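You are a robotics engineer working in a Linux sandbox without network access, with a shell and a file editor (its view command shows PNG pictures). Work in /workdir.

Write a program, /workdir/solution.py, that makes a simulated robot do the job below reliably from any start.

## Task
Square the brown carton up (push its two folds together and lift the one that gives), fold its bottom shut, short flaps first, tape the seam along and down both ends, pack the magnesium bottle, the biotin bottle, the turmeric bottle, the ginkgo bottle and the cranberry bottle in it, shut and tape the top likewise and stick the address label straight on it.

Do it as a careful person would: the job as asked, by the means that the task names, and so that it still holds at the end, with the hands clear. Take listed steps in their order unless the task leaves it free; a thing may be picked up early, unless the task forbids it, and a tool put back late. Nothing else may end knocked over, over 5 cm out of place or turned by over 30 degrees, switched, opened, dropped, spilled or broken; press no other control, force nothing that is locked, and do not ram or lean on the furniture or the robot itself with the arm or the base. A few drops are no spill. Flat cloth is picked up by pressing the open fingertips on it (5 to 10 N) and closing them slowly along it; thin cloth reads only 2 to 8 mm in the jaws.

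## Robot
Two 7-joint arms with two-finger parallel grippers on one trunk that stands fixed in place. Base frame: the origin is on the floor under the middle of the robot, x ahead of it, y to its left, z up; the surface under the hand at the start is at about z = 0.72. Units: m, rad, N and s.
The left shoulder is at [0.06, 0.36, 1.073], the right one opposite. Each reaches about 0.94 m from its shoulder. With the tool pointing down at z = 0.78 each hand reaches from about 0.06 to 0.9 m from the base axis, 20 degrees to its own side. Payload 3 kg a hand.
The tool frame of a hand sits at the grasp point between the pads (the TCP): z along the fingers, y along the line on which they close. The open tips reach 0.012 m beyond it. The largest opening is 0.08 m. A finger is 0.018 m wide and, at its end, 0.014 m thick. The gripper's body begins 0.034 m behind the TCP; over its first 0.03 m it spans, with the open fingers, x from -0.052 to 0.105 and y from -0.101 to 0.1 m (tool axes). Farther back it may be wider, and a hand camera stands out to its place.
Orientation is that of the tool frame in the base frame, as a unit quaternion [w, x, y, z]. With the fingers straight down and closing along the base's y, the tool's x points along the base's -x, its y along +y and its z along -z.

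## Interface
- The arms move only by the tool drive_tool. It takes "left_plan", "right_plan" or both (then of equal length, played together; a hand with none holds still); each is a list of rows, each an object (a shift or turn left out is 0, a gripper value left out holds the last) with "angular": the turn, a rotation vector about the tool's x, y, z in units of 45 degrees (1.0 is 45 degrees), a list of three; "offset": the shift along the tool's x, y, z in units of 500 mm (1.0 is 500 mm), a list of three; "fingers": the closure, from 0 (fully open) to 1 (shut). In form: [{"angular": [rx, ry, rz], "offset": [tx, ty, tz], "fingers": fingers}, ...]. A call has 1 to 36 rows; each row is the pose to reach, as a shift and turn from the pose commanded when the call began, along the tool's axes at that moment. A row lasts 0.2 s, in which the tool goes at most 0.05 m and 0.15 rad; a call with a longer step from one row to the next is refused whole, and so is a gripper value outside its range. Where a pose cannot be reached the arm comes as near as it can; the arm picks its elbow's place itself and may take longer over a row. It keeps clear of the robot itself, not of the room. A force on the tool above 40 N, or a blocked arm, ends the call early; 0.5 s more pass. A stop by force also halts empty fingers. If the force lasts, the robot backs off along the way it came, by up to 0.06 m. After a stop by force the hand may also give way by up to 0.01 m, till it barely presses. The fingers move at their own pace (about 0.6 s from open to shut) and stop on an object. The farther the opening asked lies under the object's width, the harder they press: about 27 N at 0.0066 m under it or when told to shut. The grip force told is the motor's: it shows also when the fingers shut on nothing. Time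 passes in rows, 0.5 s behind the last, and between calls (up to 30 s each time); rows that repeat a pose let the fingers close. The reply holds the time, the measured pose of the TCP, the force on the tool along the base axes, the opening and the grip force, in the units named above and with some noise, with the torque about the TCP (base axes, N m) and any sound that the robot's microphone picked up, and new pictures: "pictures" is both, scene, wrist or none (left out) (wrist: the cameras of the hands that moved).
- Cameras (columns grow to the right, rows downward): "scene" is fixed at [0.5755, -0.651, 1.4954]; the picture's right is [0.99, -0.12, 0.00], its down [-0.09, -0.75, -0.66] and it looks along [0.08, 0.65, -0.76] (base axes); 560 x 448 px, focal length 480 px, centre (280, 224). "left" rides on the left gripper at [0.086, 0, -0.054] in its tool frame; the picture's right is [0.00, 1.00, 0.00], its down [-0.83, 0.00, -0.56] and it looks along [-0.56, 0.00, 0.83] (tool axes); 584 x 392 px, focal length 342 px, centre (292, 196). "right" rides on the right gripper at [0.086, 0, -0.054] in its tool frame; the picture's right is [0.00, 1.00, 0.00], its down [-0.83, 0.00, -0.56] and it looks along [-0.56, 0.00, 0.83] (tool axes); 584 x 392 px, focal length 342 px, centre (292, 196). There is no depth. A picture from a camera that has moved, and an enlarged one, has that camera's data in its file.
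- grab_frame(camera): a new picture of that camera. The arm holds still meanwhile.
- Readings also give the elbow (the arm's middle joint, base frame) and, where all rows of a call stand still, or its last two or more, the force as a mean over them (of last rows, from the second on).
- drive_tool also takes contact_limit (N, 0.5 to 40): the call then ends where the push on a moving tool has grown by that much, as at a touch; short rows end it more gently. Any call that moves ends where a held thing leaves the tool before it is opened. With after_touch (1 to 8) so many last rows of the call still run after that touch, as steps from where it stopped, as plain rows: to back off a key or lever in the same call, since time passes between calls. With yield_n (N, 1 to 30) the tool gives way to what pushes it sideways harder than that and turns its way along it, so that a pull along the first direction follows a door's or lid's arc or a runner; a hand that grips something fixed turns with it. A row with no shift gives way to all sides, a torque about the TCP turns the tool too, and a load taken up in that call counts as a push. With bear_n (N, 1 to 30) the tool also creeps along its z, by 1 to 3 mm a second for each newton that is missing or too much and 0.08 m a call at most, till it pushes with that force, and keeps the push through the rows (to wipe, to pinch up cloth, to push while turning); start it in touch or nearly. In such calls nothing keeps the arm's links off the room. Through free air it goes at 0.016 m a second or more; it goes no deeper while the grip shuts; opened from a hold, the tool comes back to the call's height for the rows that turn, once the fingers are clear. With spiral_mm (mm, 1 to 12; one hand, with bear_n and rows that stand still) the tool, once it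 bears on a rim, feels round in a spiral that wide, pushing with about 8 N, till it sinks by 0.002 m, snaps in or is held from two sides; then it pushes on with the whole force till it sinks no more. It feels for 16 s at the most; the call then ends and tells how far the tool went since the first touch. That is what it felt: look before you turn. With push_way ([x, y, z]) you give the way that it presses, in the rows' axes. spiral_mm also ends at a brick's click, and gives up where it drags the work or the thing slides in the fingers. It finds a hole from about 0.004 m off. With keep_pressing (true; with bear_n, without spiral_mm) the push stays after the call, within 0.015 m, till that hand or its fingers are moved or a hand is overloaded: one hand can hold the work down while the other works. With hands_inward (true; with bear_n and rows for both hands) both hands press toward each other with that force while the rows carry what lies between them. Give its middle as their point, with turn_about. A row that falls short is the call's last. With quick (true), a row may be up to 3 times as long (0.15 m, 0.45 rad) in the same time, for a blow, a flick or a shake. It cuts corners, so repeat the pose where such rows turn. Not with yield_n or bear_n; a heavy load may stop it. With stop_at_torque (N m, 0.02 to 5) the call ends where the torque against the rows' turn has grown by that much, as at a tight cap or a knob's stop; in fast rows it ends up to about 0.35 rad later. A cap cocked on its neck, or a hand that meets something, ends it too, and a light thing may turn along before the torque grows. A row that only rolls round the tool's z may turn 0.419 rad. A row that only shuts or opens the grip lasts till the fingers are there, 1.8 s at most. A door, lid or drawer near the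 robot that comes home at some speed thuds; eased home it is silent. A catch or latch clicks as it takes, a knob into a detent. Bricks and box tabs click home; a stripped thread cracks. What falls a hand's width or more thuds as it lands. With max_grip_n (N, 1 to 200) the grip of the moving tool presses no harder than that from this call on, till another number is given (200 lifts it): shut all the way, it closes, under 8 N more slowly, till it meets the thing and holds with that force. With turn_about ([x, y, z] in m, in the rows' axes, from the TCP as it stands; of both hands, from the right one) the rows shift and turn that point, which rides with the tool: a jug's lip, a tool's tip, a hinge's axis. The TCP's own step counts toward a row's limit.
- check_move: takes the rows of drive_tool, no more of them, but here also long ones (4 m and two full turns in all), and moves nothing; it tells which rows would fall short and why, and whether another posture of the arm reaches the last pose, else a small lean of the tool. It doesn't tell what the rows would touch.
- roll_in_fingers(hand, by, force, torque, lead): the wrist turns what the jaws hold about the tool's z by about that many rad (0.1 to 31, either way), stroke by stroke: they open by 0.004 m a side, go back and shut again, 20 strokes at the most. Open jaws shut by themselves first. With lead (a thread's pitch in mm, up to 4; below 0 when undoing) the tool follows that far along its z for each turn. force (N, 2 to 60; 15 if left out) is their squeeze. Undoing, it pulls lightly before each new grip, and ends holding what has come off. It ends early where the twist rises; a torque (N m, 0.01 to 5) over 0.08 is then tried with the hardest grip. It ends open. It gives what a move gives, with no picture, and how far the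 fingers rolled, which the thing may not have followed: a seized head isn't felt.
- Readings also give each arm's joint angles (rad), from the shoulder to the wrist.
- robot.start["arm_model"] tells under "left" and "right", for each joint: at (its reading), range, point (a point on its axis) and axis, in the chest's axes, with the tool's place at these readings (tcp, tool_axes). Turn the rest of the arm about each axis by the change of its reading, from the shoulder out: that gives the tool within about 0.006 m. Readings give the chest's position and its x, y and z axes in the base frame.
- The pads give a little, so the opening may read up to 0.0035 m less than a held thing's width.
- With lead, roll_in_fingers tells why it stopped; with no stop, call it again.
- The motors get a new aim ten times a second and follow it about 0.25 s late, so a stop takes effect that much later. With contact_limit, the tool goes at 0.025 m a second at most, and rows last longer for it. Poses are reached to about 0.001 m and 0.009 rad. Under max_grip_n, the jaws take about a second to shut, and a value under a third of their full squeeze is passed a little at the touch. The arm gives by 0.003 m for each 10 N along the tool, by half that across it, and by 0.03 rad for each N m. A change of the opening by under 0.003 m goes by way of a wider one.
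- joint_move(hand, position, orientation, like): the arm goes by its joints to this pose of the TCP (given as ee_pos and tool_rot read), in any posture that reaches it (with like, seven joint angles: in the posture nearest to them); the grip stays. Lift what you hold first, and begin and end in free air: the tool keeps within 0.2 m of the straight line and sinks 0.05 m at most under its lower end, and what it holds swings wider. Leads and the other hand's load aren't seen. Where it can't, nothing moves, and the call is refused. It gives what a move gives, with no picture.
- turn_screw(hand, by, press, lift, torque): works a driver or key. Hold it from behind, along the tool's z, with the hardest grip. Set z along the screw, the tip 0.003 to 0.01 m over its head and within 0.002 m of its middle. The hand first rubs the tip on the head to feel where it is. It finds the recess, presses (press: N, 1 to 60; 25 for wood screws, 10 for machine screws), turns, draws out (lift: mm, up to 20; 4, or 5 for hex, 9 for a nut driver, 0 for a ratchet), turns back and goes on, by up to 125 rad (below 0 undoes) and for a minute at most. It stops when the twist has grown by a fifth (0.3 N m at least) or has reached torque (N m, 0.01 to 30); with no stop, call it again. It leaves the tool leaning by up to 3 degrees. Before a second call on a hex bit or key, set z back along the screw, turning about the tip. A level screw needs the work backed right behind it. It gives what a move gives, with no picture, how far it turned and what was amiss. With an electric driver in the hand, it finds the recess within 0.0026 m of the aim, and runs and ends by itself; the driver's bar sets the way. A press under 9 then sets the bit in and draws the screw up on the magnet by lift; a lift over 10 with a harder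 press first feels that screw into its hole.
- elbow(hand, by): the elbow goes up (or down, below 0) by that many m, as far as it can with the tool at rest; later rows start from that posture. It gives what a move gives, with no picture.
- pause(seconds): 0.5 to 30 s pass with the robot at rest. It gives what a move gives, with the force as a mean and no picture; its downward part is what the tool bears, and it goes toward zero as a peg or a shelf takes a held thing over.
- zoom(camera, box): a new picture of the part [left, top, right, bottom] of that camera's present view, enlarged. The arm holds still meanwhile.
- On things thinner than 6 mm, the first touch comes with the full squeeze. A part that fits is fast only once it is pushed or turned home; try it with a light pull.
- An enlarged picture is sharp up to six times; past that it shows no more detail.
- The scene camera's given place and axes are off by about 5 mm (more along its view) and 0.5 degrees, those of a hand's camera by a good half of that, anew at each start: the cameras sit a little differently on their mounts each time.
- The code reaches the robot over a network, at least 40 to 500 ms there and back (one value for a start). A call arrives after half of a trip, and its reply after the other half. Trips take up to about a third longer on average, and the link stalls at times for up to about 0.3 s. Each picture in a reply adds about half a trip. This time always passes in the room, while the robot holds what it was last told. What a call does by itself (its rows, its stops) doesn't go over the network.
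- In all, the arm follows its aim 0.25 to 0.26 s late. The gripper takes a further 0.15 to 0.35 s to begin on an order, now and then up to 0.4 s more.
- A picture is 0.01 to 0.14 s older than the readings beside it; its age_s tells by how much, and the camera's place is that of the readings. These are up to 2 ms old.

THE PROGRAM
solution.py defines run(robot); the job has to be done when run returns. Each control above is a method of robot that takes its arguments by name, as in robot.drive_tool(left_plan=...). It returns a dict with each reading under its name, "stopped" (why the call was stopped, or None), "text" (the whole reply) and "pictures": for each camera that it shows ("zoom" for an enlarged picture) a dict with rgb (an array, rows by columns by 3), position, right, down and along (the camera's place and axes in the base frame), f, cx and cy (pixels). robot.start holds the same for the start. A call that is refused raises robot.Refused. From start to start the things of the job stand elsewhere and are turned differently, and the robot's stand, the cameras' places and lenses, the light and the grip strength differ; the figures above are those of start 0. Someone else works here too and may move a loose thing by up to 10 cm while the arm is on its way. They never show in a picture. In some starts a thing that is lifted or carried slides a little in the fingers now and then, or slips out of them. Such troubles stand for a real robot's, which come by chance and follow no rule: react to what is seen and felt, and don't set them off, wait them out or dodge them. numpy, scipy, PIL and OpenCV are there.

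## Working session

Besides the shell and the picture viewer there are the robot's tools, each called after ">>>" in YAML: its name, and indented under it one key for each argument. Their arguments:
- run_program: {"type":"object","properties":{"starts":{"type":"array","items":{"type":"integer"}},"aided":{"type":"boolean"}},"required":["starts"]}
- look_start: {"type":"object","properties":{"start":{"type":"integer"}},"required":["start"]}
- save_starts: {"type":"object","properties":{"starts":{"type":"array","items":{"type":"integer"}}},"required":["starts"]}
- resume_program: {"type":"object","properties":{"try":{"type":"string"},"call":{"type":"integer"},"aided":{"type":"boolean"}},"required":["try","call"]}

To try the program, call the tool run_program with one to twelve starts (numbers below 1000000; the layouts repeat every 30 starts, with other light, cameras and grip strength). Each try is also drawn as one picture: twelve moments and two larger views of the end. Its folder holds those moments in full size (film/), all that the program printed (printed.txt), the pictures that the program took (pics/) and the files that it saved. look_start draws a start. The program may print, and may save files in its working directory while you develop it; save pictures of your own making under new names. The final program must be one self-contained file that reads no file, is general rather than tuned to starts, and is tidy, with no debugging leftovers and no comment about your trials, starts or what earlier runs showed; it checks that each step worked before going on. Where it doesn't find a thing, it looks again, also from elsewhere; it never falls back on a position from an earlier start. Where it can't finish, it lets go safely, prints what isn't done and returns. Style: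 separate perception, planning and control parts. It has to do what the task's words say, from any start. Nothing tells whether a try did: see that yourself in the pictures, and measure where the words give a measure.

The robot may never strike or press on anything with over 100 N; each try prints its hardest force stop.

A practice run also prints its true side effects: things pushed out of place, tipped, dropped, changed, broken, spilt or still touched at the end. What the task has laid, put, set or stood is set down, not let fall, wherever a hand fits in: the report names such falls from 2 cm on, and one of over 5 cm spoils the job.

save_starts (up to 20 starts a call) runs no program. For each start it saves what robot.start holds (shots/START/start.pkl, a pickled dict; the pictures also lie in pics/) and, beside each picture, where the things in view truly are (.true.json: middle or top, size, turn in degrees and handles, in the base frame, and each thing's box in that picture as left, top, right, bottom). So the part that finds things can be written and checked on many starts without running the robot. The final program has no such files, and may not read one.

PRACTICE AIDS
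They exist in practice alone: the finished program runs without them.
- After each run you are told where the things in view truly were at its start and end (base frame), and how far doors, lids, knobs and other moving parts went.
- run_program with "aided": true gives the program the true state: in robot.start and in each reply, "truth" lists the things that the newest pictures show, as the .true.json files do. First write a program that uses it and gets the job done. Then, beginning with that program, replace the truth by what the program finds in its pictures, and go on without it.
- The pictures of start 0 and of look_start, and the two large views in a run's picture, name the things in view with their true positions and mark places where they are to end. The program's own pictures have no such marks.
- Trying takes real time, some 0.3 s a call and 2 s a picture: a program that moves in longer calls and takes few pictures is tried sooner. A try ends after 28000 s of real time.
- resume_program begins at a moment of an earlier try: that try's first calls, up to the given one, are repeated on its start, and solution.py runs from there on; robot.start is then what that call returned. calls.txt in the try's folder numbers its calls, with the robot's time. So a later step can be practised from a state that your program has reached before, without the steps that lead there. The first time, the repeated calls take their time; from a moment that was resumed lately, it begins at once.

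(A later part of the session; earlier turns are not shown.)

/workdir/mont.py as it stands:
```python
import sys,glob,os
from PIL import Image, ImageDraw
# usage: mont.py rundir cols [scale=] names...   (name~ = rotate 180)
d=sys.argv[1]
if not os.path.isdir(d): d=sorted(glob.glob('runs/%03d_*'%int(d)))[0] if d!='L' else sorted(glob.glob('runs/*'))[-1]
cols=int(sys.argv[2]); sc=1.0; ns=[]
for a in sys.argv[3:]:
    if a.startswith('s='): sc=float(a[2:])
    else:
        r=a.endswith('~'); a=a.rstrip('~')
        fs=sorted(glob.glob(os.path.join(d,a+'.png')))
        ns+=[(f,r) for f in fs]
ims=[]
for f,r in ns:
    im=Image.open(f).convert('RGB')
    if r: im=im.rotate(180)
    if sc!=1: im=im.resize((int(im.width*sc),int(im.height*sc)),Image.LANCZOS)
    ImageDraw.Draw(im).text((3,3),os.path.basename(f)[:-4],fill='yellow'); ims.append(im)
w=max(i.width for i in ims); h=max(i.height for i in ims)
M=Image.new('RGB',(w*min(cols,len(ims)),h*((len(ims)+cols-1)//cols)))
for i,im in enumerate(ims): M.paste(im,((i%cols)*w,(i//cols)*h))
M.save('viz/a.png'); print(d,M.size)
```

>>> run_program:
  starts: [30,31,32,33,34,35,36,37,38,39,40,41]
  aided: true

```text
start 30: the program ran to its end; ended at 28 s after 18 calls; force stops 0; side effects: none; picture: runs/055_start30/film.png
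truly, at the start (base frame, m): brown carton middle [0.662, -0.082, 0.722], turned -72.0 degrees; magnesium bottle middle [0.618, 0.085, 0.764], turned -71.0 degrees; brown carton inside top [0.615, -0.097, 0.798], turned -72.0 degrees; biotin bottle middle [0.648, 0.242, 0.758], turned -137.0 degrees; turmeric bottle middle [0.72, 0.125, 0.763], turned -72.0 degrees; ginkgo bottle middle [0.73, 0.2, 0.761], turned -108.0 degrees; cranberry bottle middle [0.831, 0.089, 0.762], turned -123.0 degrees; address label middle [0.89, 0.228, 0.795], turned -87.0 degrees; brown carton back bottom flap middle [0.619, -0.253, 0.731], turned to 0.0 degrees (shut 90.0, open 0.0); brown carton right bottom flap middle [0.632, -0.281, 0.724], turned to -0.0 degrees (shut 90.0, open 0.0); brown carton back wall middle [0.709, -0.224, 0.731], turned to 178.0 degrees (shut 90.0, open 0.0); brown carton front bottom flap middle [0.573, -0.111, 0.722], turned to 0.0 degrees (shut 90.0, open 0.0); brown carton right wall middle [0.718, -0.253, 0.724], turned to 2.0 degrees (shut 90.0, open 0.0); brown carton left bottom flap middle [0.567, -0.081, 0.728], turned to 0.0 degrees (shut 90.0, open 0.0); display hook middle [0.721, 0.363, 0.755], turned -90.0 degrees; stand post middle [0.815, 0.375, 0.809], turned -90.0 degrees
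truly, at the end (base frame, m): turmeric bottle middle [0.72, 0.125, 0.763], turned -72.0 degrees; ginkgo bottle middle [0.73, 0.2, 0.761], turned -108.0 degrees; cranberry bottle middle [0.831, 0.089, 0.762], turned -123.0 degrees; address label middle [0.89, 0.228, 0.795], turned -87.0 degrees; label feeder middle [0.916, 0.229, 0.757], turned -87.0 degrees; stand post middle [0.815, 0.375, 0.809], turned -90.0 degrees; display hook middle [0.721, 0.363, 0.755], turned -90.0 degrees; brown carton right bottom flap middle [0.632, -0.281, 0.724], turned to -0.0 degrees (shut 90.0, open 0.0); red tape gun middle [0.793, -0.419, 0.749], turned 5.0 degrees; display hook middle [0.721, 0.415, 0.755], turned -90.0 degrees; brown carton back bottom flap middle [0.619, -0.253, 0.731], turned to 0.0 degrees (shut 90.0, open 0.0); stand post middle [0.815, 0.455, 0.809], turned -90.0 degrees; brown carton left top flap middle [0.738, -0.025, 0.728], turned to 0.0 degrees (shut 90.0, open 0.0); parts holder middle [0.755, 0.415, 0.742], turned -90.0 degrees; brown carton right wall middle [0.718, -0.253, 0.724], turned to 2.0 degrees (shut 90.0, open 0.0); brown carton back wall middle [0.709, -0.224, 0.731], turned to 178.0 degrees (shut 90.0, open 0.0)
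truly, parts that move: brown carton back bottom flap turns from 90 (shut) to 0 (open) degrees: 0 at the start, 0 to 0 on the way, 0 at the end; brown carton right bottom flap turns from 90 (shut) to 0 (open) degrees: -0 at the start, -0 to -0 on the way, -0 at the end; brown carton back wall turns from 90 (shut) to 0 (open) degrees: 178 at the start, 178 to 178 on the way, 178 at the end; brown carton front bottom flap turns from 90 (shut) to 0 (open) degrees: 0 at the start, 0 to 0 on the way, 0 at the end; brown carton right wall turns from 90 (shut) to 0 (open) degrees: 2 at the start, 2 to 2 on the way, 2 at the end; brown carton left bottom flap turns from 90 (shut) to 0 (open) degrees: 0 at the start, 0 to 0 on the way, 0 at the end; brown carton left wall turns from 90 (shut) to 0 (open) degrees: 2 at the start, 2 to 2 on the way, 2 at the end; brown carton left top flap turns from 90 (shut) to 0 (open) degrees: 0 at the start, 0 to 0 on the way, 0 at the end

start 31: the program ran to its end; ended at 23 s after 18 calls; force stops 0; side effects: none; picture: runs/055_start31/film.png
truly, at the start (base frame, m): brown carton middle [0.7, -0.036, 0.722], turned -96.0 degrees; magnesium bottle middle [0.602, 0.129, 0.764], turned -65.0 degrees; brown carton inside top [0.651, -0.031, 0.798], turned -96.0 degrees; biotin bottle middle [0.653, 0.239, 0.758], turned -87.0 degrees; turmeric bottle middle [0.703, 0.132, 0.763], turned -60.0 degrees; ginkgo bottle middle [0.759, 0.24, 0.761], turned -113.0 degrees; cranberry bottle middle [0.821, 0.166, 0.762], turned -101.0 degrees; address label middle [0.936, 0.211, 0.795], turned -115.0 degrees; brown carton back bottom flap middle [0.591, -0.176, 0.731], turned to 0.0 degrees (shut 90.0, open 0.0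); brown carton back wall middle [0.685, -0.185, 0.731], turned to 178.0 degrees (shut 90.0, open 0.0); display hook middle [0.721, 0.363, 0.755], turned -90.0 degrees; brown carton front bottom flap middle [0.607, -0.026, 0.722], turned to 0.0 degrees (shut 90.0, open 0.0); display hook middle [0.721, 0.415, 0.755], turned -90.0 degrees; brown carton left bottom flap middle [0.614, 0.003, 0.728], turned to 0.0 degrees (shut 90.0, open 0.0); display hook middle [0.721, 0.467, 0.755], turned -90.0 degrees; stand post middle [0.815, 0.375, 0.809], turned -90.0 degrees
truly, at the end (base frame, m): brown carton middle [0.7, -0.036, 0.722], turned -96.0 degrees; magnesium bottle middle [0.602, 0.129, 0.764], turned -65.0 degrees; brown carton inside top [0.651, -0.031, 0.798], turned -96.0 degrees; biotin bottle middle [0.653, 0.239, 0.758], turned -87.0 degrees; turmeric bottle middle [0.703, 0.132, 0.763], turned -60.0 degrees; ginkgo bottle middle [0.759, 0.24, 0.761], turned -113.0 degrees; cranberry bottle middle [0.821, 0.166, 0.762], turned -101.0 degrees; address label middle [0.936, 0.211, 0.795], turned -115.0 degrees; stand post middle [0.815, 0.375, 0.809], turned -90.0 degrees; label feeder middle [0.959, 0.2, 0.757], turned -115.0 degrees; red tape gun middle [0.726, -0.408, 0.749], turned 11.0 degrees; display hook middle [0.721, 0.363, 0.755], turned -90.0 degrees; display hook middle [0.721, 0.415, 0.755], turned -90.0 degrees; brown carton left top flap middle [0.793, -0.016, 0.728], turned to 0.0 degrees (shut 90.0, open 0.0); stand post middle [0.815, 0.455, 0.809], turned -90.0 degrees; brown carton left wall middle [0.704, -0.006, 0.728], turned to 2.0 degrees (shut 90.0, open 0.0)
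truly, parts that move: brown carton back bottom flap turns from 90 (shut) to 0 (open) degrees: 0 at the start, 0 to 0 on the way, 0 at the end; brown carton back wall turns from 90 (shut) to 0 (open) degrees: 178 at the start, 178 to 178 on the way, 178 at the end; brown carton front bottom flap turns from 90 (shut) to 0 (open) degrees: 0 at the start, 0 to 0 on the way, 0 at the end; brown carton left bottom flap turns from 90 (shut) to 0 (open) degrees: 0 at the start, 0 to 0 on the way, 0 at the end; brown carton left wall turns from 90 (shut) to 0 (open) degrees: 2 at the start, 2 to 2 on the way, 2 at the end; brown carton back top flap turns from 90 (shut) to 0 (open) degrees: 0 at the start, 0 to 0 on the way, 0 at the end; brown carton left top flap turns from 90 (shut) to 0 (open) degrees: 0 at the start, 0 to 0 on the way, 0 at the end; brown carton front top flap turns from 90 (shut) to 0 (open) degrees: 0 at the start, 0 to 0 on the way, 0 at the end

start 32: the program ran to its end; ended at 26 s after 18 calls; force stops 0; side effects: none; picture: runs/055_start32/film.png
truly, at the start (base frame, m): brown carton middle [0.678, -0.104, 0.722], turned -78.0 degrees; magnesium bottle middle [0.615, 0.063, 0.764], turned -92.0 degrees; brown carton inside top [0.63, -0.114, 0.798], turned -78.0 degrees; biotin bottle middle [0.603, 0.211, 0.758], turned -71.0 degrees; turmeric bottle middle [0.709, 0.122, 0.763], turned -57.0 degrees; ginkgo bottle middle [0.621, 0.134, 0.761], turned -86.0 degrees; cranberry bottle middle [0.788, 0.145, 0.762], turned -99.0 degrees; address label middle [0.926, 0.218, 0.795], turned -77.0 degrees; brown carton front bottom flap middle [0.587, -0.123, 0.722], turned to 0.0 degrees (shut 90.0, open 0.0); brown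 carton left bottom flap middle [0.584, -0.093, 0.728], turned to 0.0 degrees (shut 90.0, open 0.0); brown carton back bottom flap middle [0.617, -0.269, 0.731], turned to 0.0 degrees (shut 90.0, open 0.0); display hook middle [0.721, 0.363, 0.755], turned -90.0 degrees; brown carton right bottom flap middle [0.627, -0.298, 0.724], turned to -0.0 degrees (shut 90.0, open 0.0); stand post middle [0.815, 0.375, 0.809], turned -90.0 degrees; brown carton left wall middle [0.672, -0.074, 0.728], turned to 2.0 degrees (shut 90.0, open 0.0); brown carton back wall middle [0.709, -0.25, 0.731], turned to 178.0 degrees (shut 90.0, open 0.0)
truly, at the end (base frame, m): biotin bottle middle [0.603, 0.211, 0.758], turned -71.0 degrees; turmeric bottle middle [0.709, 0.122, 0.763], turned -57.0 degrees; ginkgo bottle middle [0.621, 0.134, 0.761], turned -86.0 degrees; cranberry bottle middle [0.788, 0.145, 0.762], turned -99.0 degrees; address label middle [0.926, 0.218, 0.795], turned -77.0 degrees; stand post middle [0.815, 0.375, 0.809], turned -90.0 degrees; label feeder middle [0.951, 0.224, 0.757], turned -77.0 degrees; display hook middle [0.721, 0.363, 0.755], turned -90.0 degrees; red tape gun middle [0.745, -0.422, 0.749], turned 5.0 degrees; brown carton right bottom flap middle [0.627, -0.298, 0.724], turned to -0.0 degrees (shut 90.0, open 0.0); brown carton back bottom flap middle [0.617, -0.269, 0.731], turned to 0.0 degrees (shut 90.0, open 0.0); display hook middle [0.721, 0.415, 0.755], turned -90.0 degrees; stand post middle [0.815, 0.455, 0.809], turned -90.0 degrees; brown carton right wall middle [0.715, -0.28, 0.724], turned to 2.0 degrees (shut 90.0, open 0.0); parts holder middle [0.755, 0.415, 0.742], turned -90.0 degrees; brown carton back wall middle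 [0.709, -0.25, 0.731], turned to 178.0 degrees (shut 90.0, open 0.0)
truly, parts that move: brown carton front bottom flap turns from 90 (shut) to 0 (open) degrees: 0 at the start, 0 to 0 on the way, 0 at the end; brown carton left bottom flap turns from 90 (shut) to 0 (open) degrees: 0 at the start, 0 to 0 on the way, 0 at the end; brown carton back bottom flap turns from 90 (shut) to 0 (open) degrees: 0 at the start, 0 to 0 on the way, 0 at the end; brown carton right bottom flap turns from 90 (shut) to 0 (open) degrees: -0 at the start, -0 to -0 on the way, -0 at the end; brown carton left wall turns from 90 (shut) to 0 (open) degrees: 2 at the start, 2 to 2 on the way, 2 at the end; brown carton back wall turns from 90 (shut) to 0 (open) degrees: 178 at the start, 178 to 178 on the way, 178 at the end; brown carton right wall turns from 90 (shut) to 0 (open) degrees: 2 at the start, 2 to 2 on the way, 2 at the end; brown carton left top flap turns from 90 (shut) to 0 (open) degrees: 0 at the start, 0 to 0 on the way, 0 at the end

start 33: the program ran to its end; ended at 23 s after 18 calls; force stops 0; side effects: none; picture: runs/055_start33/film.png
truly, at the start (base frame, m): brown carton middle [0.701, -0.097, 0.722], turned -100.0 degrees; magnesium bottle middle [0.617, 0.143, 0.764], turned -88.0 degrees; brown carton inside top [0.652, -0.088, 0.798], turned -100.0 degrees; biotin bottle middle [0.625, 0.22, 0.758], turned -115.0 degrees; turmeric bottle middle [0.733, 0.113, 0.763], turned -68.0 degrees; ginkgo bottle middle [0.73, 0.216, 0.761], turned -88.0 degrees; cranberry bottle middle [0.838, 0.04, 0.762], turned -92.0 degrees; address label middle [0.936, 0.243, 0.795], turned -58.0 degrees; brown carton back wall middle [0.677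, -0.244, 0.731], turned to 178.0 degrees (shut 90.0, open 0.0); brown carton back bottom flap middle [0.584, -0.229, 0.731], turned to 0.0 degrees (shut 90.0, open 0.0); brown carton right wall middle [0.672, -0.274, 0.724], turned to 2.0 degrees (shut 90.0, open 0.0); brown carton right bottom flap middle [0.583, -0.259, 0.724], turned to -0.0 degrees (shut 90.0, open 0.0); brown carton back top flap middle [0.769, -0.26, 0.731], turned to 0.0 degrees (shut 90.0, open 0.0); brown carton right top flap middle [0.76, -0.289, 0.724], turned to -0.0 degrees (shut 90.0, open 0.0); brown carton front bottom flap middle [0.609, -0.081, 0.722], turned to 0.0 degrees (shut 90.0, open 0.0); brown carton left wall middle [0.706, -0.067, 0.728], turned to 2.0 degrees (shut 90.0, open 0.0)
truly, at the end (base frame, m): brown carton middle [0.701, -0.097, 0.722], turned -100.0 degrees; magnesium bottle middle [0.617, 0.143, 0.764], turned -88.0 degrees; brown carton inside top [0.652, -0.088, 0.798], turned -100.0 degrees; biotin bottle middle [0.625, 0.22, 0.758], turned -115.0 degrees; turmeric bottle middle [0.733, 0.113, 0.763], turned -68.0 degrees; ginkgo bottle middle [0.73, 0.216, 0.761], turned -88.0 degrees; cranberry bottle middle [0.838, 0.04, 0.762], turned -92.0 degrees; address label middle [0.936, 0.243, 0.795], turned -58.0 degrees; stand post middle [0.815, 0.375, 0.809], turned -90.0 degrees; display hook middle [0.721, 0.363, 0.755], turned -90.0 degrees; label feeder middle [0.958, 0.257, 0.757], turned -58.0 degrees; brown carton right wall middle [0.672, -0.274, 0.724], turned to 2.0 degrees (shut 90.0, open 0.0); stand post middle [0.815, 0.455, 0.809], turned -90.0 degrees; brown carton right bottom flap middle [0.583, -0.259, 0.724], turned to -0.0 degrees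 (shut 90.0, open 0.0); brown carton back wall middle [0.677, -0.244, 0.731], turned to 178.0 degrees (shut 90.0, open 0.0); parts holder middle [0.755, 0.415, 0.742], turned -90.0 degrees
truly, parts that move: brown carton back wall turns from 90 (shut) to 0 (open) degrees: 178 at the start, 178 to 178 on the way, 178 at the end; brown carton back bottom flap turns from 90 (shut) to 0 (open) degrees: 0 at the start, 0 to 0 on the way, 0 at the end; brown carton right wall turns from 90 (shut) to 0 (open) degrees: 2 at the start, 2 to 2 on the way, 2 at the end; brown carton right bottom flap turns from 90 (shut) to 0 (open) degrees: -0 at the start, -0 to -0 on the way, -0 at the end; brown carton back top flap turns from 90 (shut) to 0 (open) degrees: 0 at the start, 0 to 0 on the way, 0 at the end; brown carton right top flap turns from 90 (shut) to 0 (open) degrees: -0 at the start, -0 to -0 on the way, -0 at the end; brown carton front bottom flap turns from 90 (shut) to 0 (open) degrees: 0 at the start, 0 to 0 on the way, 0 at the end; brown carton left wall turns from 90 (shut) to 0 (open) degrees: 2 at the start, 2 to 2 on the way, 2 at the end

start 34: the program ran to its end; ended at 26 s after 18 calls; force stops 0; side effects: none; picture: runs/055_start34/film.png
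truly, at the start (base frame, m): brown carton middle [0.692, -0.09, 0.722], turned -70.0 degrees; magnesium bottle middle [0.6, 0.132, 0.764], turned -85.0 degrees; brown carton inside top [0.646, -0.107, 0.798], turned -70.0 degrees; biotin bottle middle [0.628, 0.218, 0.758], turned -108.0 degrees; turmeric bottle middle [0.716, 0.114, 0.763], turned -73.0 degrees; ginkgo bottle middle [0.747, 0.254, 0.761], turned -74.0 degrees; cranberry bottle middle [0.834, 0.028, 0.762], turned -78.0 degrees; address label middle [0.929, 0.211, 0.795], turned -79.0 degrees; brown carton back bottom flap middle [0.656, -0.263, 0.731], turned to 0.0 degrees (shut 90.0, open 0.0); brown carton front bottom flap middle [0.604, -0.122, 0.722], turned to 0.0 degrees (shut 90.0, open 0.0); brown carton left bottom flap middle [0.598, -0.092, 0.728], turned to 0.0 degrees (shut 90.0, open 0.0); brown carton back wall middle [0.744, -0.23, 0.731], turned to 178.0 degrees (shut 90.0, open 0.0); brown carton left wall middle [0.682, -0.061, 0.728], turned to 2.0 degrees (shut 90.0, open 0.0); brown carton right bottom flap middle [0.67, -0.29, 0.724], turned to -0.0 degrees (shut 90.0, open 0.0); brown carton back top flap middle [0.832, -0.198, 0.731], turned to 0.0 degrees (shut 90.0, open 0.0); brown carton left top flap middle [0.766, -0.03, 0.728], turned to 0.0 degrees (shut 90.0, open 0.0)
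truly, at the end (base frame, m): magnesium bottle middle [0.6, 0.132, 0.764], turned -85.0 degrees; brown carton inside top [0.646, -0.107, 0.798], turned -70.0 degrees; biotin bottle middle [0.628, 0.218, 0.758], turned -108.0 degrees; turmeric bottle middle [0.716, 0.114, 0.763], turned -73.0 degrees; ginkgo bottle middle [0.747, 0.254, 0.761], turned -74.0 degrees; cranberry bottle middle [0.834, 0.028, 0.762], turned -78.0 degrees; address label middle [0.929, 0.211, 0.795], turned -79.0 degrees; stand post middle [0.815, 0.375, 0.809], turned -90.0 degrees; label feeder middle [0.955, 0.215, 0.757], turned -79.0 degrees; display hook middle [0.721, 0.363, 0.755], turned -90.0 degrees; red tape gun middle [0.773, -0.408, 0.749], turned 2.0 degrees; brown carton right bottom flap middle [0.67, -0.29, 0.724], turned to -0.0 degrees (shut 90.0, open 0.0); display hook middle [0.721, 0.415, 0.755], turned -90.0 degrees; brown carton back bottom flap middle [0.656, -0.263, 0.731], turned to 0.0 degrees (shut 90.0, open 0.0); stand post middle [0.815, 0.455, 0.809], turned -90.0 degrees; brown carton left top flap middle [0.766, -0.03, 0.728], turned to 0.0 degrees (shut 90.0, open 0.0)
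truly, parts that move: brown carton back bottom flap turns from 90 (shut) to 0 (open) degrees: 0 at the start, 0 to 0 on the way, 0 at the end; brown carton front bottom flap turns from 90 (shut) to 0 (open) degrees: 0 at the start, 0 to 0 on the way, 0 at the end; brown carton left bottom flap turns from 90 (shut) to 0 (open) degrees: 0 at the start, 0 to 0 on the way, 0 at the end; brown carton back wall turns from 90 (shut) to 0 (open) degrees: 178 at the start, 178 to 178 on the way, 178 at the end; brown carton left wall turns from 90 (shut) to 0 (open) degrees: 2 at the start, 2 to 2 on the way, 2 at the end; brown carton right bottom flap turns from 90 (shut) to 0 (open) degrees: -0 at the start, -0 to -0 on the way, -0 at the end; brown carton back top flap turns from 90 (shut) to 0 (open) degrees: 0 at the start, 0 to 0 on the way, 0 at the end; brown carton left top flap turns from 90 (shut) to 0 (open) degrees: 0 at the start, 0 to 0 on the way, 0 at the end

start 35: the program ran to its end; ended at 23 s after 18 calls; force stops 0; side effects: none; picture: runs/055_start35/film.png
truly, at the start (base frame, m): brown carton middle [0.708, -0.083, 0.722], turned -91.0 degrees; magnesium bottle middle [0.616, 0.142, 0.764], turned -96.0 degrees; brown carton inside top [0.659, -0.082, 0.798], turned -91.0 degrees; biotin bottle middle [0.671, 0.218, 0.758], turned -86.0 degrees; turmeric bottle middle [0.696, 0.104, 0.763], turned -62.0 degrees; ginkgo bottle middle [0.756, 0.234, 0.761], turned -69.0 degrees; cranberry bottle middle [0.793, 0.077, 0.762], turned -64.0 degrees; address label middle [0.912, 0.233, 0.795], turned -97.0 degrees; brown carton back bottom flap middle [0.612, -0.232, 0.731], turned to 0.0 degrees (shut 90.0, open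 0.0); brown carton back wall middle [0.706, -0.233, 0.731], turned to 178.0 degrees (shut 90.0, open 0.0); brown carton right bottom flap middle [0.615, -0.262, 0.724], turned to -0.0 degrees (shut 90.0, open 0.0); brown carton front bottom flap middle [0.614, -0.082, 0.722], turned to 0.0 degrees (shut 90.0, open 0.0); brown carton right wall middle [0.705, -0.264, 0.724], turned to 2.0 degrees (shut 90.0, open 0.0); brown carton left bottom flap middle [0.619, -0.052, 0.728], turned to 0.0 degrees (shut 90.0, open 0.0); brown carton left wall middle [0.709, -0.053, 0.728], turned to 2.0 degrees (shut 90.0, open 0.0); brown carton back top flap middle [0.8, -0.235, 0.731], turned to 0.0 degrees (shut 90.0, open 0.0)
truly, at the end (base frame, m): brown carton middle [0.708, -0.083, 0.722], turned -91.0 degrees; magnesium bottle middle [0.616, 0.142, 0.764], turned -96.0 degrees; brown carton inside top [0.659, -0.082, 0.798], turned -91.0 degrees; biotin bottle middle [0.671, 0.218, 0.758], turned -86.0 degrees; turmeric bottle middle [0.696, 0.104, 0.763], turned -62.0 degrees; ginkgo bottle middle [0.756, 0.234, 0.761], turned -69.0 degrees; cranberry bottle middle [0.793, 0.077, 0.762], turned -64.0 degrees; address label middle [0.912, 0.233, 0.795], turned -97.0 degrees; stand post middle [0.815, 0.375, 0.809], turned -90.0 degrees; label feeder middle [0.938, 0.23, 0.757], turned -97.0 degrees; display hook middle [0.721, 0.363, 0.755], turned -90.0 degrees; red tape gun middle [0.753, -0.411, 0.749], turned 9.0 degrees; display hook middle [0.721, 0.415, 0.755], turned -90.0 degrees; brown carton right bottom flap middle [0.615, -0.262, 0.724], turned to -0.0 degrees (shut 90.0, open 0.0); brown carton right wall middle [0.705, -0.264, 0.724], turned to 2.0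 degrees (shut 90.0, open 0.0); parts holder middle [0.755, 0.415, 0.742], turned -90.0 degrees
truly, parts that move: brown carton back bottom flap turns from 90 (shut) to 0 (open) degrees: 0 at the start, 0 to 0 on the way, 0 at the end; brown carton back wall turns from 90 (shut) to 0 (open) degrees: 178 at the start, 178 to 178 on the way, 178 at the end; brown carton right bottom flap turns from 90 (shut) to 0 (open) degrees: -0 at the start, -0 to -0 on the way, -0 at the end; brown carton front bottom flap turns from 90 (shut) to 0 (open) degrees: 0 at the start, 0 to 0 on the way, 0 at the end; brown carton right wall turns from 90 (shut) to 0 (open) degrees: 2 at the start, 2 to 2 on the way, 2 at the end; brown carton left bottom flap turns from 90 (shut) to 0 (open) degrees: 0 at the start, 0 to 0 on the way, 0 at the end; brown carton left wall turns from 90 (shut) to 0 (open) degrees: 2 at the start, 2 to 2 on the way, 2 at the end; brown carton back top flap turns from 90 (shut) to 0 (open) degrees: 0 at the start, 0 to 0 on the way, 0 at the end

start 36: the program ran to its end; ended at 21 s after 18 calls; force stops 0; side effects: none; picture: runs/055_start36/film.png
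truly, at the start (base frame, m): brown carton middle [0.685, -0.04, 0.722], turned -89.0 degrees; magnesium bottle middle [0.606, 0.142, 0.764], turned -87.0 degrees; brown carton inside top [0.636, -0.041, 0.798], turned -89.0 degrees; biotin bottle middle [0.669, 0.266, 0.758], turned -89.0 degrees; turmeric bottle middle [0.723, 0.12, 0.763], turned -66.0 degrees; ginkgo bottle middle [0.744, 0.243, 0.761], turned -76.0 degrees; cranberry bottle middle [0.825, 0.176, 0.762], turned -101.0 degrees; address label middle [0.941, 0.172, 0.795], turned -98.0 degrees; display hook middle [0.721, 0.363, 0.755], turned -90.0 degrees; display hook middle [0.721, 0.415, 0.755], turned -90.0 degrees; brown carton back bottom flap middle [0.595, -0.192, 0.731], turned to 0.0 degrees (shut 90.0, open 0.0); display hook middle [0.721, 0.467, 0.755], turned -90.0 degrees; stand post middle [0.815, 0.375, 0.809], turned -90.0 degrees; parts holder middle [0.755, 0.415, 0.742], turned -90.0 degrees; stand post middle [0.815, 0.455, 0.809], turned -90.0 degrees; brown carton front bottom flap middle [0.592, -0.042, 0.722], turned to 0.0 degrees (shut 90.0, open 0.0)
truly, at the end (base frame, m): magnesium bottle middle [0.606, 0.142, 0.764], turned -87.0 degrees; brown carton inside top [0.636, -0.041, 0.798], turned -89.0 degrees; biotin bottle middle [0.669, 0.266, 0.758], turned -89.0 degrees; turmeric bottle middle [0.723, 0.12, 0.763], turned -66.0 degrees; ginkgo bottle middle [0.744, 0.243, 0.761], turned -76.0 degrees; cranberry bottle middle [0.825, 0.176, 0.762], turned -101.0 degrees; address label middle [0.941, 0.172, 0.795], turned -98.0 degrees; stand post middle [0.815, 0.375, 0.809], turned -90.0 degrees; label feeder middle [0.966, 0.168, 0.757], turned -98.0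 degrees; display hook middle [0.721, 0.363, 0.755], turned -90.0 degrees; red tape gun middle [0.738, -0.39, 0.749], turned 8.0 degrees; brown carton left top flap middle [0.774, -0.007, 0.728], turned to 0.0 degrees (shut 90.0, open 0.0); display hook middle [0.721, 0.415, 0.755], turned -90.0 degrees; stand post middle [0.815, 0.455, 0.809], turned -90.0 degrees; brown carton left wall middle [0.685, -0.01, 0.728], turned to 2.0 degrees (shut 90.0, open 0.0); parts holder middle [0.755, 0.415, 0.742], turned -90.0 degrees
truly, parts that move: brown carton back bottom flap turns from 90 (shut) to 0 (open) degrees: 0 at the start, 0 to 0 on the way, 0 at the end; brown carton front bottom flap turns from 90 (shut) to 0 (open) degrees: 0 at the start, 0 to 0 on the way, 0 at the end; brown carton left bottom flap turns from 90 (shut) to 0 (open) degrees: 0 at the start, 0 to 0 on the way, 0 at the end; brown carton back wall turns from 90 (shut) to 0 (open) degrees: 178 at the start, 178 to 178 on the way, 178 at the end; brown carton left wall turns from 90 (shut) to 0 (open) degrees: 2 at the start, 2 to 2 on the way, 2 at the end; brown carton left top flap turns from 90 (shut) to 0 (open) degrees: 0 at the start, 0 to 0 on the way, 0 at the end; brown carton front top flap turns from 90 (shut) to 0 (open) degrees: 0 at the start, 0 to 0 on the way, 0 at the end; brown carton right wall turns from 90 (shut) to 0 (open) degrees: 2 at the start, 2 to 2 on the way, 2 at the end

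start 37: the program ran to its end; ended at 28 s after 18 calls; force stops 0; side effects: none; picture: runs/055_start37/film.png
truly, at the start (base frame, m): brown carton middle [0.744, -0.03, 0.722], turned -93.0 degrees; magnesium bottle middle [0.607, 0.13, 0.764], turned -75.0 degrees; brown carton inside top [0.694, -0.027, 0.798], turned -93.0 degrees; biotin bottle middle [0.685, 0.232, 0.758], turned -102.0 degrees; turmeric bottle middle [0.7, 0.128, 0.763], turned -59.0 degrees; ginkgo bottle middle [0.766, 0.242, 0.761], turned -114.0 degrees; cranberry bottle middle [0.824, 0.147, 0.762], turned -115.0 degrees; address label middle [0.935, 0.201, 0.795], turned -80.0 degrees; brown carton back bottom flap middle [0.643, -0.175, 0.731], turned to 0.0 degrees (shut 90.0, open 0.0); display hook middle [0.721, 0.363, 0.755], turned -90.0 degrees; display hook middle [0.721, 0.415, 0.755], turned -90.0 degrees; brown carton back wall middle [0.737, -0.179, 0.731], turned to 178.0 degrees (shut 90.0, open 0.0); brown carton front bottom flap middle [0.65, -0.025, 0.722], turned to 0.0 degrees (shut 90.0, open 0.0); display hook middle [0.721, 0.467, 0.755], turned -90.0 degrees; brown carton left bottom flap middle [0.655, 0.005, 0.728], turned to 0.0 degrees (shut 90.0, open 0.0); stand post middle [0.815, 0.375, 0.809], turned -90.0 degrees
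truly, at the end (base frame, m): brown carton middle [0.744, -0.03, 0.722], turned -93.0 degrees; magnesium bottle middle [0.607, 0.13, 0.764], turned -75.0 degrees; brown carton inside top [0.694, -0.027, 0.798], turned -93.0 degrees; biotin bottle middle [0.685, 0.232, 0.758], turned -102.0 degrees; turmeric bottle middle [0.7, 0.128, 0.763], turned -59.0 degrees; ginkgo bottle middle [0.766, 0.242, 0.761], turned -114.0 degrees; cranberry bottle middle [0.824, 0.147, 0.762], turned -115.0 degrees; address label middle [0.935, 0.201, 0.795], turned -80.0 degrees; stand post middle [0.815, 0.375, 0.809], turned -90.0 degrees; label feeder middle [0.961, 0.206, 0.757], turned -80.0 degrees; display hook middle [0.721, 0.363, 0.755], turned -90.0 degrees; brown carton left wall middle [0.745, 0.0, 0.728], turned to 2.0 degrees (shut 90.0, open 0.0); brown carton left top flap middle [0.835, -0.004, 0.728], turned to 0.0 degrees (shut 90.0, open 0.0); display hook middle [0.721, 0.415, 0.755], turned -90.0 degrees; red tape gun middle [0.808, -0.441, 0.749], turned 9.0 degrees; parts holder middle [0.755, 0.415, 0.742], turned -90.0 degrees
truly, parts that move: brown carton back bottom flap turns from 90 (shut) to 0 (open) degrees: 0 at the start, 0 to 0 on the way, 0 at the end; brown carton back wall turns from 90 (shut) to 0 (open) degrees: 178 at the start, 178 to 178 on the way, 178 at the end; brown carton front bottom flap turns from 90 (shut) to 0 (open) degrees: 0 at the start, 0 to 0 on the way, 0 at the end; brown carton left bottom flap turns from 90 (shut) to 0 (open) degrees: 0 at the start, 0 to 0 on the way, 0 at the end; brown carton left wall turns from 90 (shut) to 0 (open) degrees: 2 at the start, 2 to 2 on the way, 2 at the end; brown carton left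 top flap turns from 90 (shut) to 0 (open) degrees: 0 at the start, 0 to 0 on the way, 0 at the end; brown carton front top flap turns from 90 (shut) to 0 (open) degrees: 0 at the start, 0 to 0 on the way, 0 at the end; brown carton right wall turns from 90 (shut) to 0 (open) degrees: 2 at the start, 2 to 2 on the way, 2 at the end

start 38: the program ran to its end; ended at 21 s after 18 calls; force stops 0; side effects: none; picture: runs/055_start38/film.png
truly, at the start (base frame, m): brown carton middle [0.704, -0.089, 0.722], turned -96.0 degrees; magnesium bottle middle [0.6, 0.138, 0.764], turned -98.0 degrees; brown carton inside top [0.655, -0.084, 0.798], turned -96.0 degrees; biotin bottle middle [0.618, 0.222, 0.758], turned -91.0 degrees; turmeric bottle middle [0.677, 0.09, 0.763], turned -30.0 degrees; ginkgo bottle middle [0.736, 0.253, 0.761], turned -81.0 degrees; cranberry bottle middle [0.768, 0.13, 0.762], turned -61.0 degrees; address label middle [0.925, 0.161, 0.795], turned -115.0 degrees; display hook middle [0.721, 0.363, 0.755], turned -90.0 degrees; stand post middle [0.815, 0.375, 0.809], turned -90.0 degrees; brown carton back bottom flap middle [0.596, -0.229, 0.731], turned to 0.0 degrees (shut 90.0, open 0.0); display hook middle [0.721, 0.415, 0.755], turned -90.0 degrees; brown carton right bottom flap middle [0.597, -0.259, 0.724], turned to -0.0 degrees (shut 90.0, open 0.0); stand post middle [0.815, 0.455, 0.809], turned -90.0 degrees; display hook middle [0.721, 0.467, 0.755], turned -90.0 degrees; parts holder middle [0.755, 0.415, 0.742], turned -90.0 degrees
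truly, at the end (base frame, m): brown carton middle [0.704, -0.089, 0.722], turned -96.0 degrees; biotin bottle middle [0.618, 0.222, 0.758], turned -91.0 degrees; ginkgo bottle middle [0.736, 0.253, 0.761], turned -81.0 degrees; cranberry bottle middle [0.768, 0.13, 0.762], turned -61.0 degrees; address label middle [0.925, 0.161, 0.795], turned -115.0 degrees; stand post middle [0.815, 0.375, 0.809], turned -90.0 degrees; label feeder middle [0.948, 0.15, 0.757], turned -115.0 degrees; display hook middle [0.721, 0.363, 0.755], turned -90.0 degrees; display hook middle [0.721, 0.415, 0.755], turned -90.0 degrees; stand post middle [0.815, 0.455, 0.809], turned -90.0 degrees; brown carton right wall middle [0.687, -0.268, 0.724], turned to 2.0 degrees (shut 90.0, open 0.0); brown carton right bottom flap middle [0.597, -0.259, 0.724], turned to -0.0 degrees (shut 90.0, open 0.0); parts holder middle [0.755, 0.415, 0.742], turned -90.0 degrees; brown carton back wall middle [0.69, -0.238, 0.731], turned to 178.0 degrees (shut 90.0, open 0.0); brown carton back bottom flap middle [0.596, -0.229, 0.731], turned to 0.0 degrees (shut 90.0, open 0.0); red tape gun middle [0.834, -0.398, 0.749], turned 24.0 degrees
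truly, parts that move: brown carton back bottom flap turns from 90 (shut) to 0 (open) degrees: 0 at the start, 0 to 0 on the way, 0 at the end; brown carton right bottom flap turns from 90 (shut) to 0 (open) degrees: -0 at the start, -0 to -0 on the way, -0 at the end; brown carton left bottom flap turns from 90 (shut) to 0 (open) degrees: 0 at the start, 0 to 0 on the way, 0 at the end; brown carton back wall turns from 90 (shut) to 0 (open) degrees: 178 at the start, 178 to 178 on the way, 178 at the end; brown carton right wall turns from 90 (shut) to 0 (open) degrees: 2 at the start, 2 to 2 on the way, 2 at the end; brown carton front bottom flap turns from 90 (shut) to 0 (open) degrees: 0 at the start, 0 to 0 on the way, 0 at the end; brown carton left wall turns from 90 (shut) to 0 (open) degrees: 2 at the start, 2 to 2 on the way, 2 at the end; brown carton back top flap turns from 90 (shut) to 0 (open) degrees: 0 at the start, 0 to 0 on the way, 0 at the end

start 39: the program ran to its end; ended at 23 s after 18 calls; force stops 0; side effects: none; picture: runs/055_start39/film.png
truly, at the start (base frame, m): brown carton middle [0.684, -0.042, 0.722], turned -71.0 degrees; magnesium bottle middle [0.606, 0.123, 0.764], turned -65.0 degrees; brown carton inside top [0.637, -0.058, 0.798], turned -71.0 degrees; biotin bottle middle [0.704, 0.239, 0.758], turned -109.0 degrees; turmeric bottle middle [0.715, 0.125, 0.763], turned -65.0 degrees; ginkgo bottle middle [0.79, 0.197, 0.761], turned -81.0 degrees; cranberry bottle middle [0.866, 0.064, 0.762], turned -100.0 degrees; address label middle [0.913, 0.213, 0.795], turned -111.0 degrees; brown carton back bottom flap middle [0.643, -0.214, 0.731], turned to 0.0 degrees (shut 90.0, open 0.0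); brown carton right bottom flap middle [0.657, -0.241, 0.724], turned to -0.0 degrees (shut 90.0, open 0.0); display hook middle [0.721, 0.363, 0.755], turned -90.0 degrees; brown carton back wall middle [0.732, -0.184, 0.731], turned to 178.0 degrees (shut 90.0, open 0.0); stand post middle [0.815, 0.375, 0.809], turned -90.0 degrees; display hook middle [0.721, 0.415, 0.755], turned -90.0 degrees; brown carton right wall middle [0.742, -0.213, 0.724], turned to 2.0 degrees (shut 90.0, open 0.0); brown carton front bottom flap middle [0.595, -0.072, 0.722], turned to 0.0 degrees (shut 90.0, open 0.0)
truly, at the end (base frame, m): magnesium bottle middle [0.606, 0.123, 0.764], turned -65.0 degrees; brown carton inside top [0.637, -0.058, 0.798], turned -71.0 degrees; biotin bottle middle [0.704, 0.239, 0.758], turned -109.0 degrees; turmeric bottle middle [0.715, 0.125, 0.763], turned -65.0 degrees; ginkgo bottle middle [0.79, 0.197, 0.761], turned -81.0 degrees; cranberry bottle middle [0.866, 0.064, 0.762], turned -100.0 degrees; address label middle [0.913, 0.213, 0.795], turned -111.0 degrees; stand post middle [0.815, 0.375, 0.809], turned -90.0 degrees; label feeder middle [0.937, 0.203, 0.757], turned -111.0 degrees; display hook middle [0.721, 0.363, 0.755], turned -90.0 degrees; brown carton left top flap middle [0.759, 0.016, 0.728], turned to 0.0 degrees (shut 90.0, open 0.0); display hook middle [0.721, 0.415, 0.755], turned -90.0 degrees; brown carton front top flap middle [0.773, -0.012, 0.722], turned to 0.0 degrees (shut 90.0, open 0.0); stand post middle [0.815, 0.455, 0.809], turned -90.0 degrees; red tape gun middle [0.808, -0.402, 0.749], turned 11.0 degrees; brown carton right bottom flap middle [0.657, -0.241, 0.724], turned to -0.0 degrees (shut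 90.0, open 0.0)
truly, parts that move: brown carton back bottom flap turns from 90 (shut) to 0 (open) degrees: 0 at the start, 0 to 0 on the way, 0 at the end; brown carton right bottom flap turns from 90 (shut) to 0 (open) degrees: -0 at the start, -0 to -0 on the way, -0 at the end; brown carton back wall turns from 90 (shut) to 0 (open) degrees: 178 at the start, 178 to 178 on the way, 178 at the end; brown carton right wall turns from 90 (shut) to 0 (open) degrees: 2 at the start, 2 to 2 on the way, 2 at the end; brown carton front bottom flap turns from 90 (shut) to 0 (open) degrees: 0 at the start, 0 to 0 on the way, 0 at the end; brown carton left bottom flap turns from 90 (shut) to 0 (open) degrees: 0 at the start, 0 to 0 on the way, 0 at the end; brown carton left wall turns from 90 (shut) to 0 (open) degrees: 2 at the start, 2 to 2 on the way, 2 at the end; brown carton left top flap turns from 90 (shut) to 0 (open) degrees: 0 at the start, 0 to 0 on the way, 0 at the end

start 40: the program ran to its end; ended at 25 s after 18 calls; force stops 0; side effects: none; picture: runs/055_start40/film.png
truly, at the start (base frame, m): brown carton middle [0.687, -0.041, 0.722], turned -99.0 degrees; magnesium bottle middle [0.629, 0.133, 0.764], turned -58.0 degrees; brown carton inside top [0.638, -0.033, 0.798], turned -99.0 degrees; biotin bottle middle [0.627, 0.226, 0.758], turned -136.0 degrees; turmeric bottle middle [0.719, 0.121, 0.763], turned -67.0 degrees; ginkgo bottle middle [0.74, 0.246, 0.761], turned -69.0 degrees; cranberry bottle middle [0.824, 0.101, 0.762], turned -102.0 degrees; address label middle [0.926, 0.249, 0.795], turned -65.0 degrees; brown carton back wall middle [0.663, -0.189, 0.731], turned to 178.0 degrees (shut 90.0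, open 0.0); brown carton back top flap middle [0.756, -0.204, 0.731], turned to 0.0 degrees (shut 90.0, open 0.0); brown carton back bottom flap middle [0.57, -0.174, 0.731], turned to 0.0 degrees (shut 90.0, open 0.0); brown carton left wall middle [0.692, -0.011, 0.728], turned to 2.0 degrees (shut 90.0, open 0.0); brown carton front top flap middle [0.78, -0.056, 0.722], turned to 0.0 degrees (shut 90.0, open 0.0); brown carton left top flap middle [0.781, -0.026, 0.728], turned to 0.0 degrees (shut 90.0, open 0.0); brown carton front bottom flap middle [0.594, -0.026, 0.722], turned to 0.0 degrees (shut 90.0, open 0.0); brown carton left bottom flap middle [0.603, 0.003, 0.728], turned to 0.0 degrees (shut 90.0, open 0.0)
truly, at the end (base frame, m): brown carton middle [0.687, -0.041, 0.722], turned -99.0 degrees; magnesium bottle middle [0.629, 0.133, 0.764], turned -58.0 degrees; brown carton inside top [0.638, -0.033, 0.798], turned -99.0 degrees; biotin bottle middle [0.627, 0.226, 0.758], turned -136.0 degrees; turmeric bottle middle [0.719, 0.121, 0.763], turned -67.0 degrees; ginkgo bottle middle [0.74, 0.246, 0.761], turned -69.0 degrees; cranberry bottle middle [0.824, 0.101, 0.762], turned -102.0 degrees; address label middle [0.926, 0.249, 0.795], turned -65.0 degrees; stand post middle [0.815, 0.375, 0.809], turned -90.0 degrees; label feeder middle [0.95, 0.26, 0.757], turned -65.0 degrees; display hook middle [0.721, 0.363, 0.755], turned -90.0 degrees; red tape gun middle [0.785, -0.417, 0.749], turned 2.0 degrees; brown carton left top flap middle [0.781, -0.026, 0.728], turned to 0.0 degrees (shut 90.0, open 0.0); brown carton left wall middle [0.692, -0.011, 0.728], turned to 2.0 degrees (shut 90.0, open 0.0); parts holder middle [0.755, 0.415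, 0.742], turned -90.0 degrees; brown carton right wall middle [0.658, -0.219, 0.724], turned to 2.0 degrees (shut 90.0, open 0.0)
truly, parts that move: brown carton back wall turns from 90 (shut) to 0 (open) degrees: 178 at the start, 178 to 178 on the way, 178 at the end; brown carton back top flap turns from 90 (shut) to 0 (open) degrees: 0 at the start, 0 to 0 on the way, 0 at the end; brown carton back bottom flap turns from 90 (shut) to 0 (open) degrees: 0 at the start, 0 to 0 on the way, 0 at the end; brown carton left wall turns from 90 (shut) to 0 (open) degrees: 2 at the start, 2 to 2 on the way, 2 at the end; brown carton front top flap turns from 90 (shut) to 0 (open) degrees: 0 at the start, 0 to 0 on the way, 0 at the end; brown carton left top flap turns from 90 (shut) to 0 (open) degrees: 0 at the start, 0 to 0 on the way, 0 at the end; brown carton front bottom flap turns from 90 (shut) to 0 (open) degrees: 0 at the start, 0 to 0 on the way, 0 at the end; brown carton left bottom flap turns from 90 (shut) to 0 (open) degrees: 0 at the start, 0 to 0 on the way, 0 at the end

start 41: the program ran to its end; ended at 21 s after 18 calls; force stops 0; side effects: none; picture: runs/055_start41/film.png
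truly, at the start (base frame, m): brown carton middle [0.677, -0.1, 0.722], turned -81.0 degrees; magnesium bottle middle [0.615, 0.064, 0.764], turned -65.0 degrees; brown carton inside top [0.628, -0.108, 0.798], turned -81.0 degrees; biotin bottle middle [0.646, 0.216, 0.758], turned -135.0 degrees; turmeric bottle middle [0.698, 0.089, 0.763], turned -48.0 degrees; ginkgo bottle middle [0.733, 0.191, 0.761], turned -85.0 degrees; cranberry bottle middle [0.857, 0.082, 0.762], turned -120.0 degrees; address label middle [0.923, 0.215, 0.795], turned -97.0 degrees; brown carton back bottom flap middle [0.608, -0.263, 0.731], turned to 0.0 degrees (shut 90.0, open 0.0); brown carton right bottom flap middle [0.617, -0.292, 0.724], turned to -0.0 degrees (shut 90.0, open 0.0); brown carton back wall middle [0.701, -0.248, 0.731], turned to 178.0 degrees (shut 90.0, open 0.0); brown carton right wall middle [0.706, -0.278, 0.724], turned to 2.0 degrees (shut 90.0, open 0.0); red tape gun middle [0.738, -0.41, 0.749], turned 6.0 degrees; brown carton front bottom flap middle [0.584, -0.115, 0.722], turned to 0.0 degrees (shut 90.0, open 0.0); brown carton back top flap middle [0.793, -0.233, 0.731], turned to 0.0 degrees (shut 90.0, open 0.0); brown carton left bottom flap middle [0.583, -0.085, 0.728], turned to 0.0 degrees (shut 90.0, open 0.0)
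truly, at the end (base frame, m): magnesium bottle middle [0.615, 0.064, 0.764], turned -65.0 degrees; brown carton inside top [0.628, -0.108, 0.798], turned -81.0 degrees; turmeric bottle middle [0.698, 0.089, 0.763], turned -48.0 degrees; ginkgo bottle middle [0.733, 0.191, 0.761], turned -85.0 degrees; cranberry bottle middle [0.857, 0.082, 0.762], turned -120.0 degrees; address label middle [0.923, 0.215, 0.795], turned -97.0 degrees; stand post middle [0.815, 0.375, 0.809], turned -90.0 degrees; label feeder middle [0.949, 0.212, 0.757], turned -97.0 degrees; display hook middle [0.721, 0.363, 0.755], turned -90.0 degrees; red tape gun middle [0.738, -0.41, 0.749], turned 6.0 degrees; brown carton right bottom flap middle [0.617, -0.292, 0.724], turned to -0.0 degrees (shut 90.0, open 0.0); brown carton back bottom flap middle [0.608, -0.263, 0.731], turned to 0.0 degrees (shut 90.0, open 0.0); brown carton right wall middle [0.706, -0.278, 0.724], turned to 2.0 degrees (shut 90.0, open 0.0); stand post middle [0.815, 0.455, 0.809], turned -90.0 degrees; brown carton back wall middle [0.701, -0.248, 0.731], turned to 178.0 degrees (shut 90.0, open 0.0); parts holder middle [0.755, 0.415, 0.742], turned -90.0 degrees
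truly, parts that move: brown carton back bottom flap turns from 90 (shut) to 0 (open) degrees: 0 at the start, 0 to 0 on the way, 0 at the end; brown carton right bottom flap turns from 90 (shut) to 0 (open) degrees: -0 at the start, -0 to -0 on the way, -0 at the end; brown carton back wall turns from 90 (shut) to 0 (open) degrees: 178 at the start, 178 to 178 on the way, 178 at the end; brown carton right wall turns from 90 (shut) to 0 (open) degrees: 2 at the start, 2 to 2 on the way, 2 at the end; brown carton front bottom flap turns from 90 (shut) to 0 (open) degrees: 0 at the start, 0 to 0 on the way, 0 at the end; brown carton back top flap turns from 90 (shut) to 0 (open) degrees: 0 at the start, 0 to 0 on the way, 0 at the end; brown carton left bottom flap turns from 90 (shut) to 0 (open) degrees: 0 at the start, 0 to 0 on the way, 0 at the end; brown carton left wall turns from 90 (shut) to 0 (open) degrees: 2 at the start, 2 to 2 on the way, 2 at the end
```

```bash
cd /workdir; python3 mont.py runs/055_start41 4 s=0.7 l1~ r1~ l2~ r2~ l3~ r3~ l4~ l5~
```

```text
runs/055_start41 (1632, 548)
```

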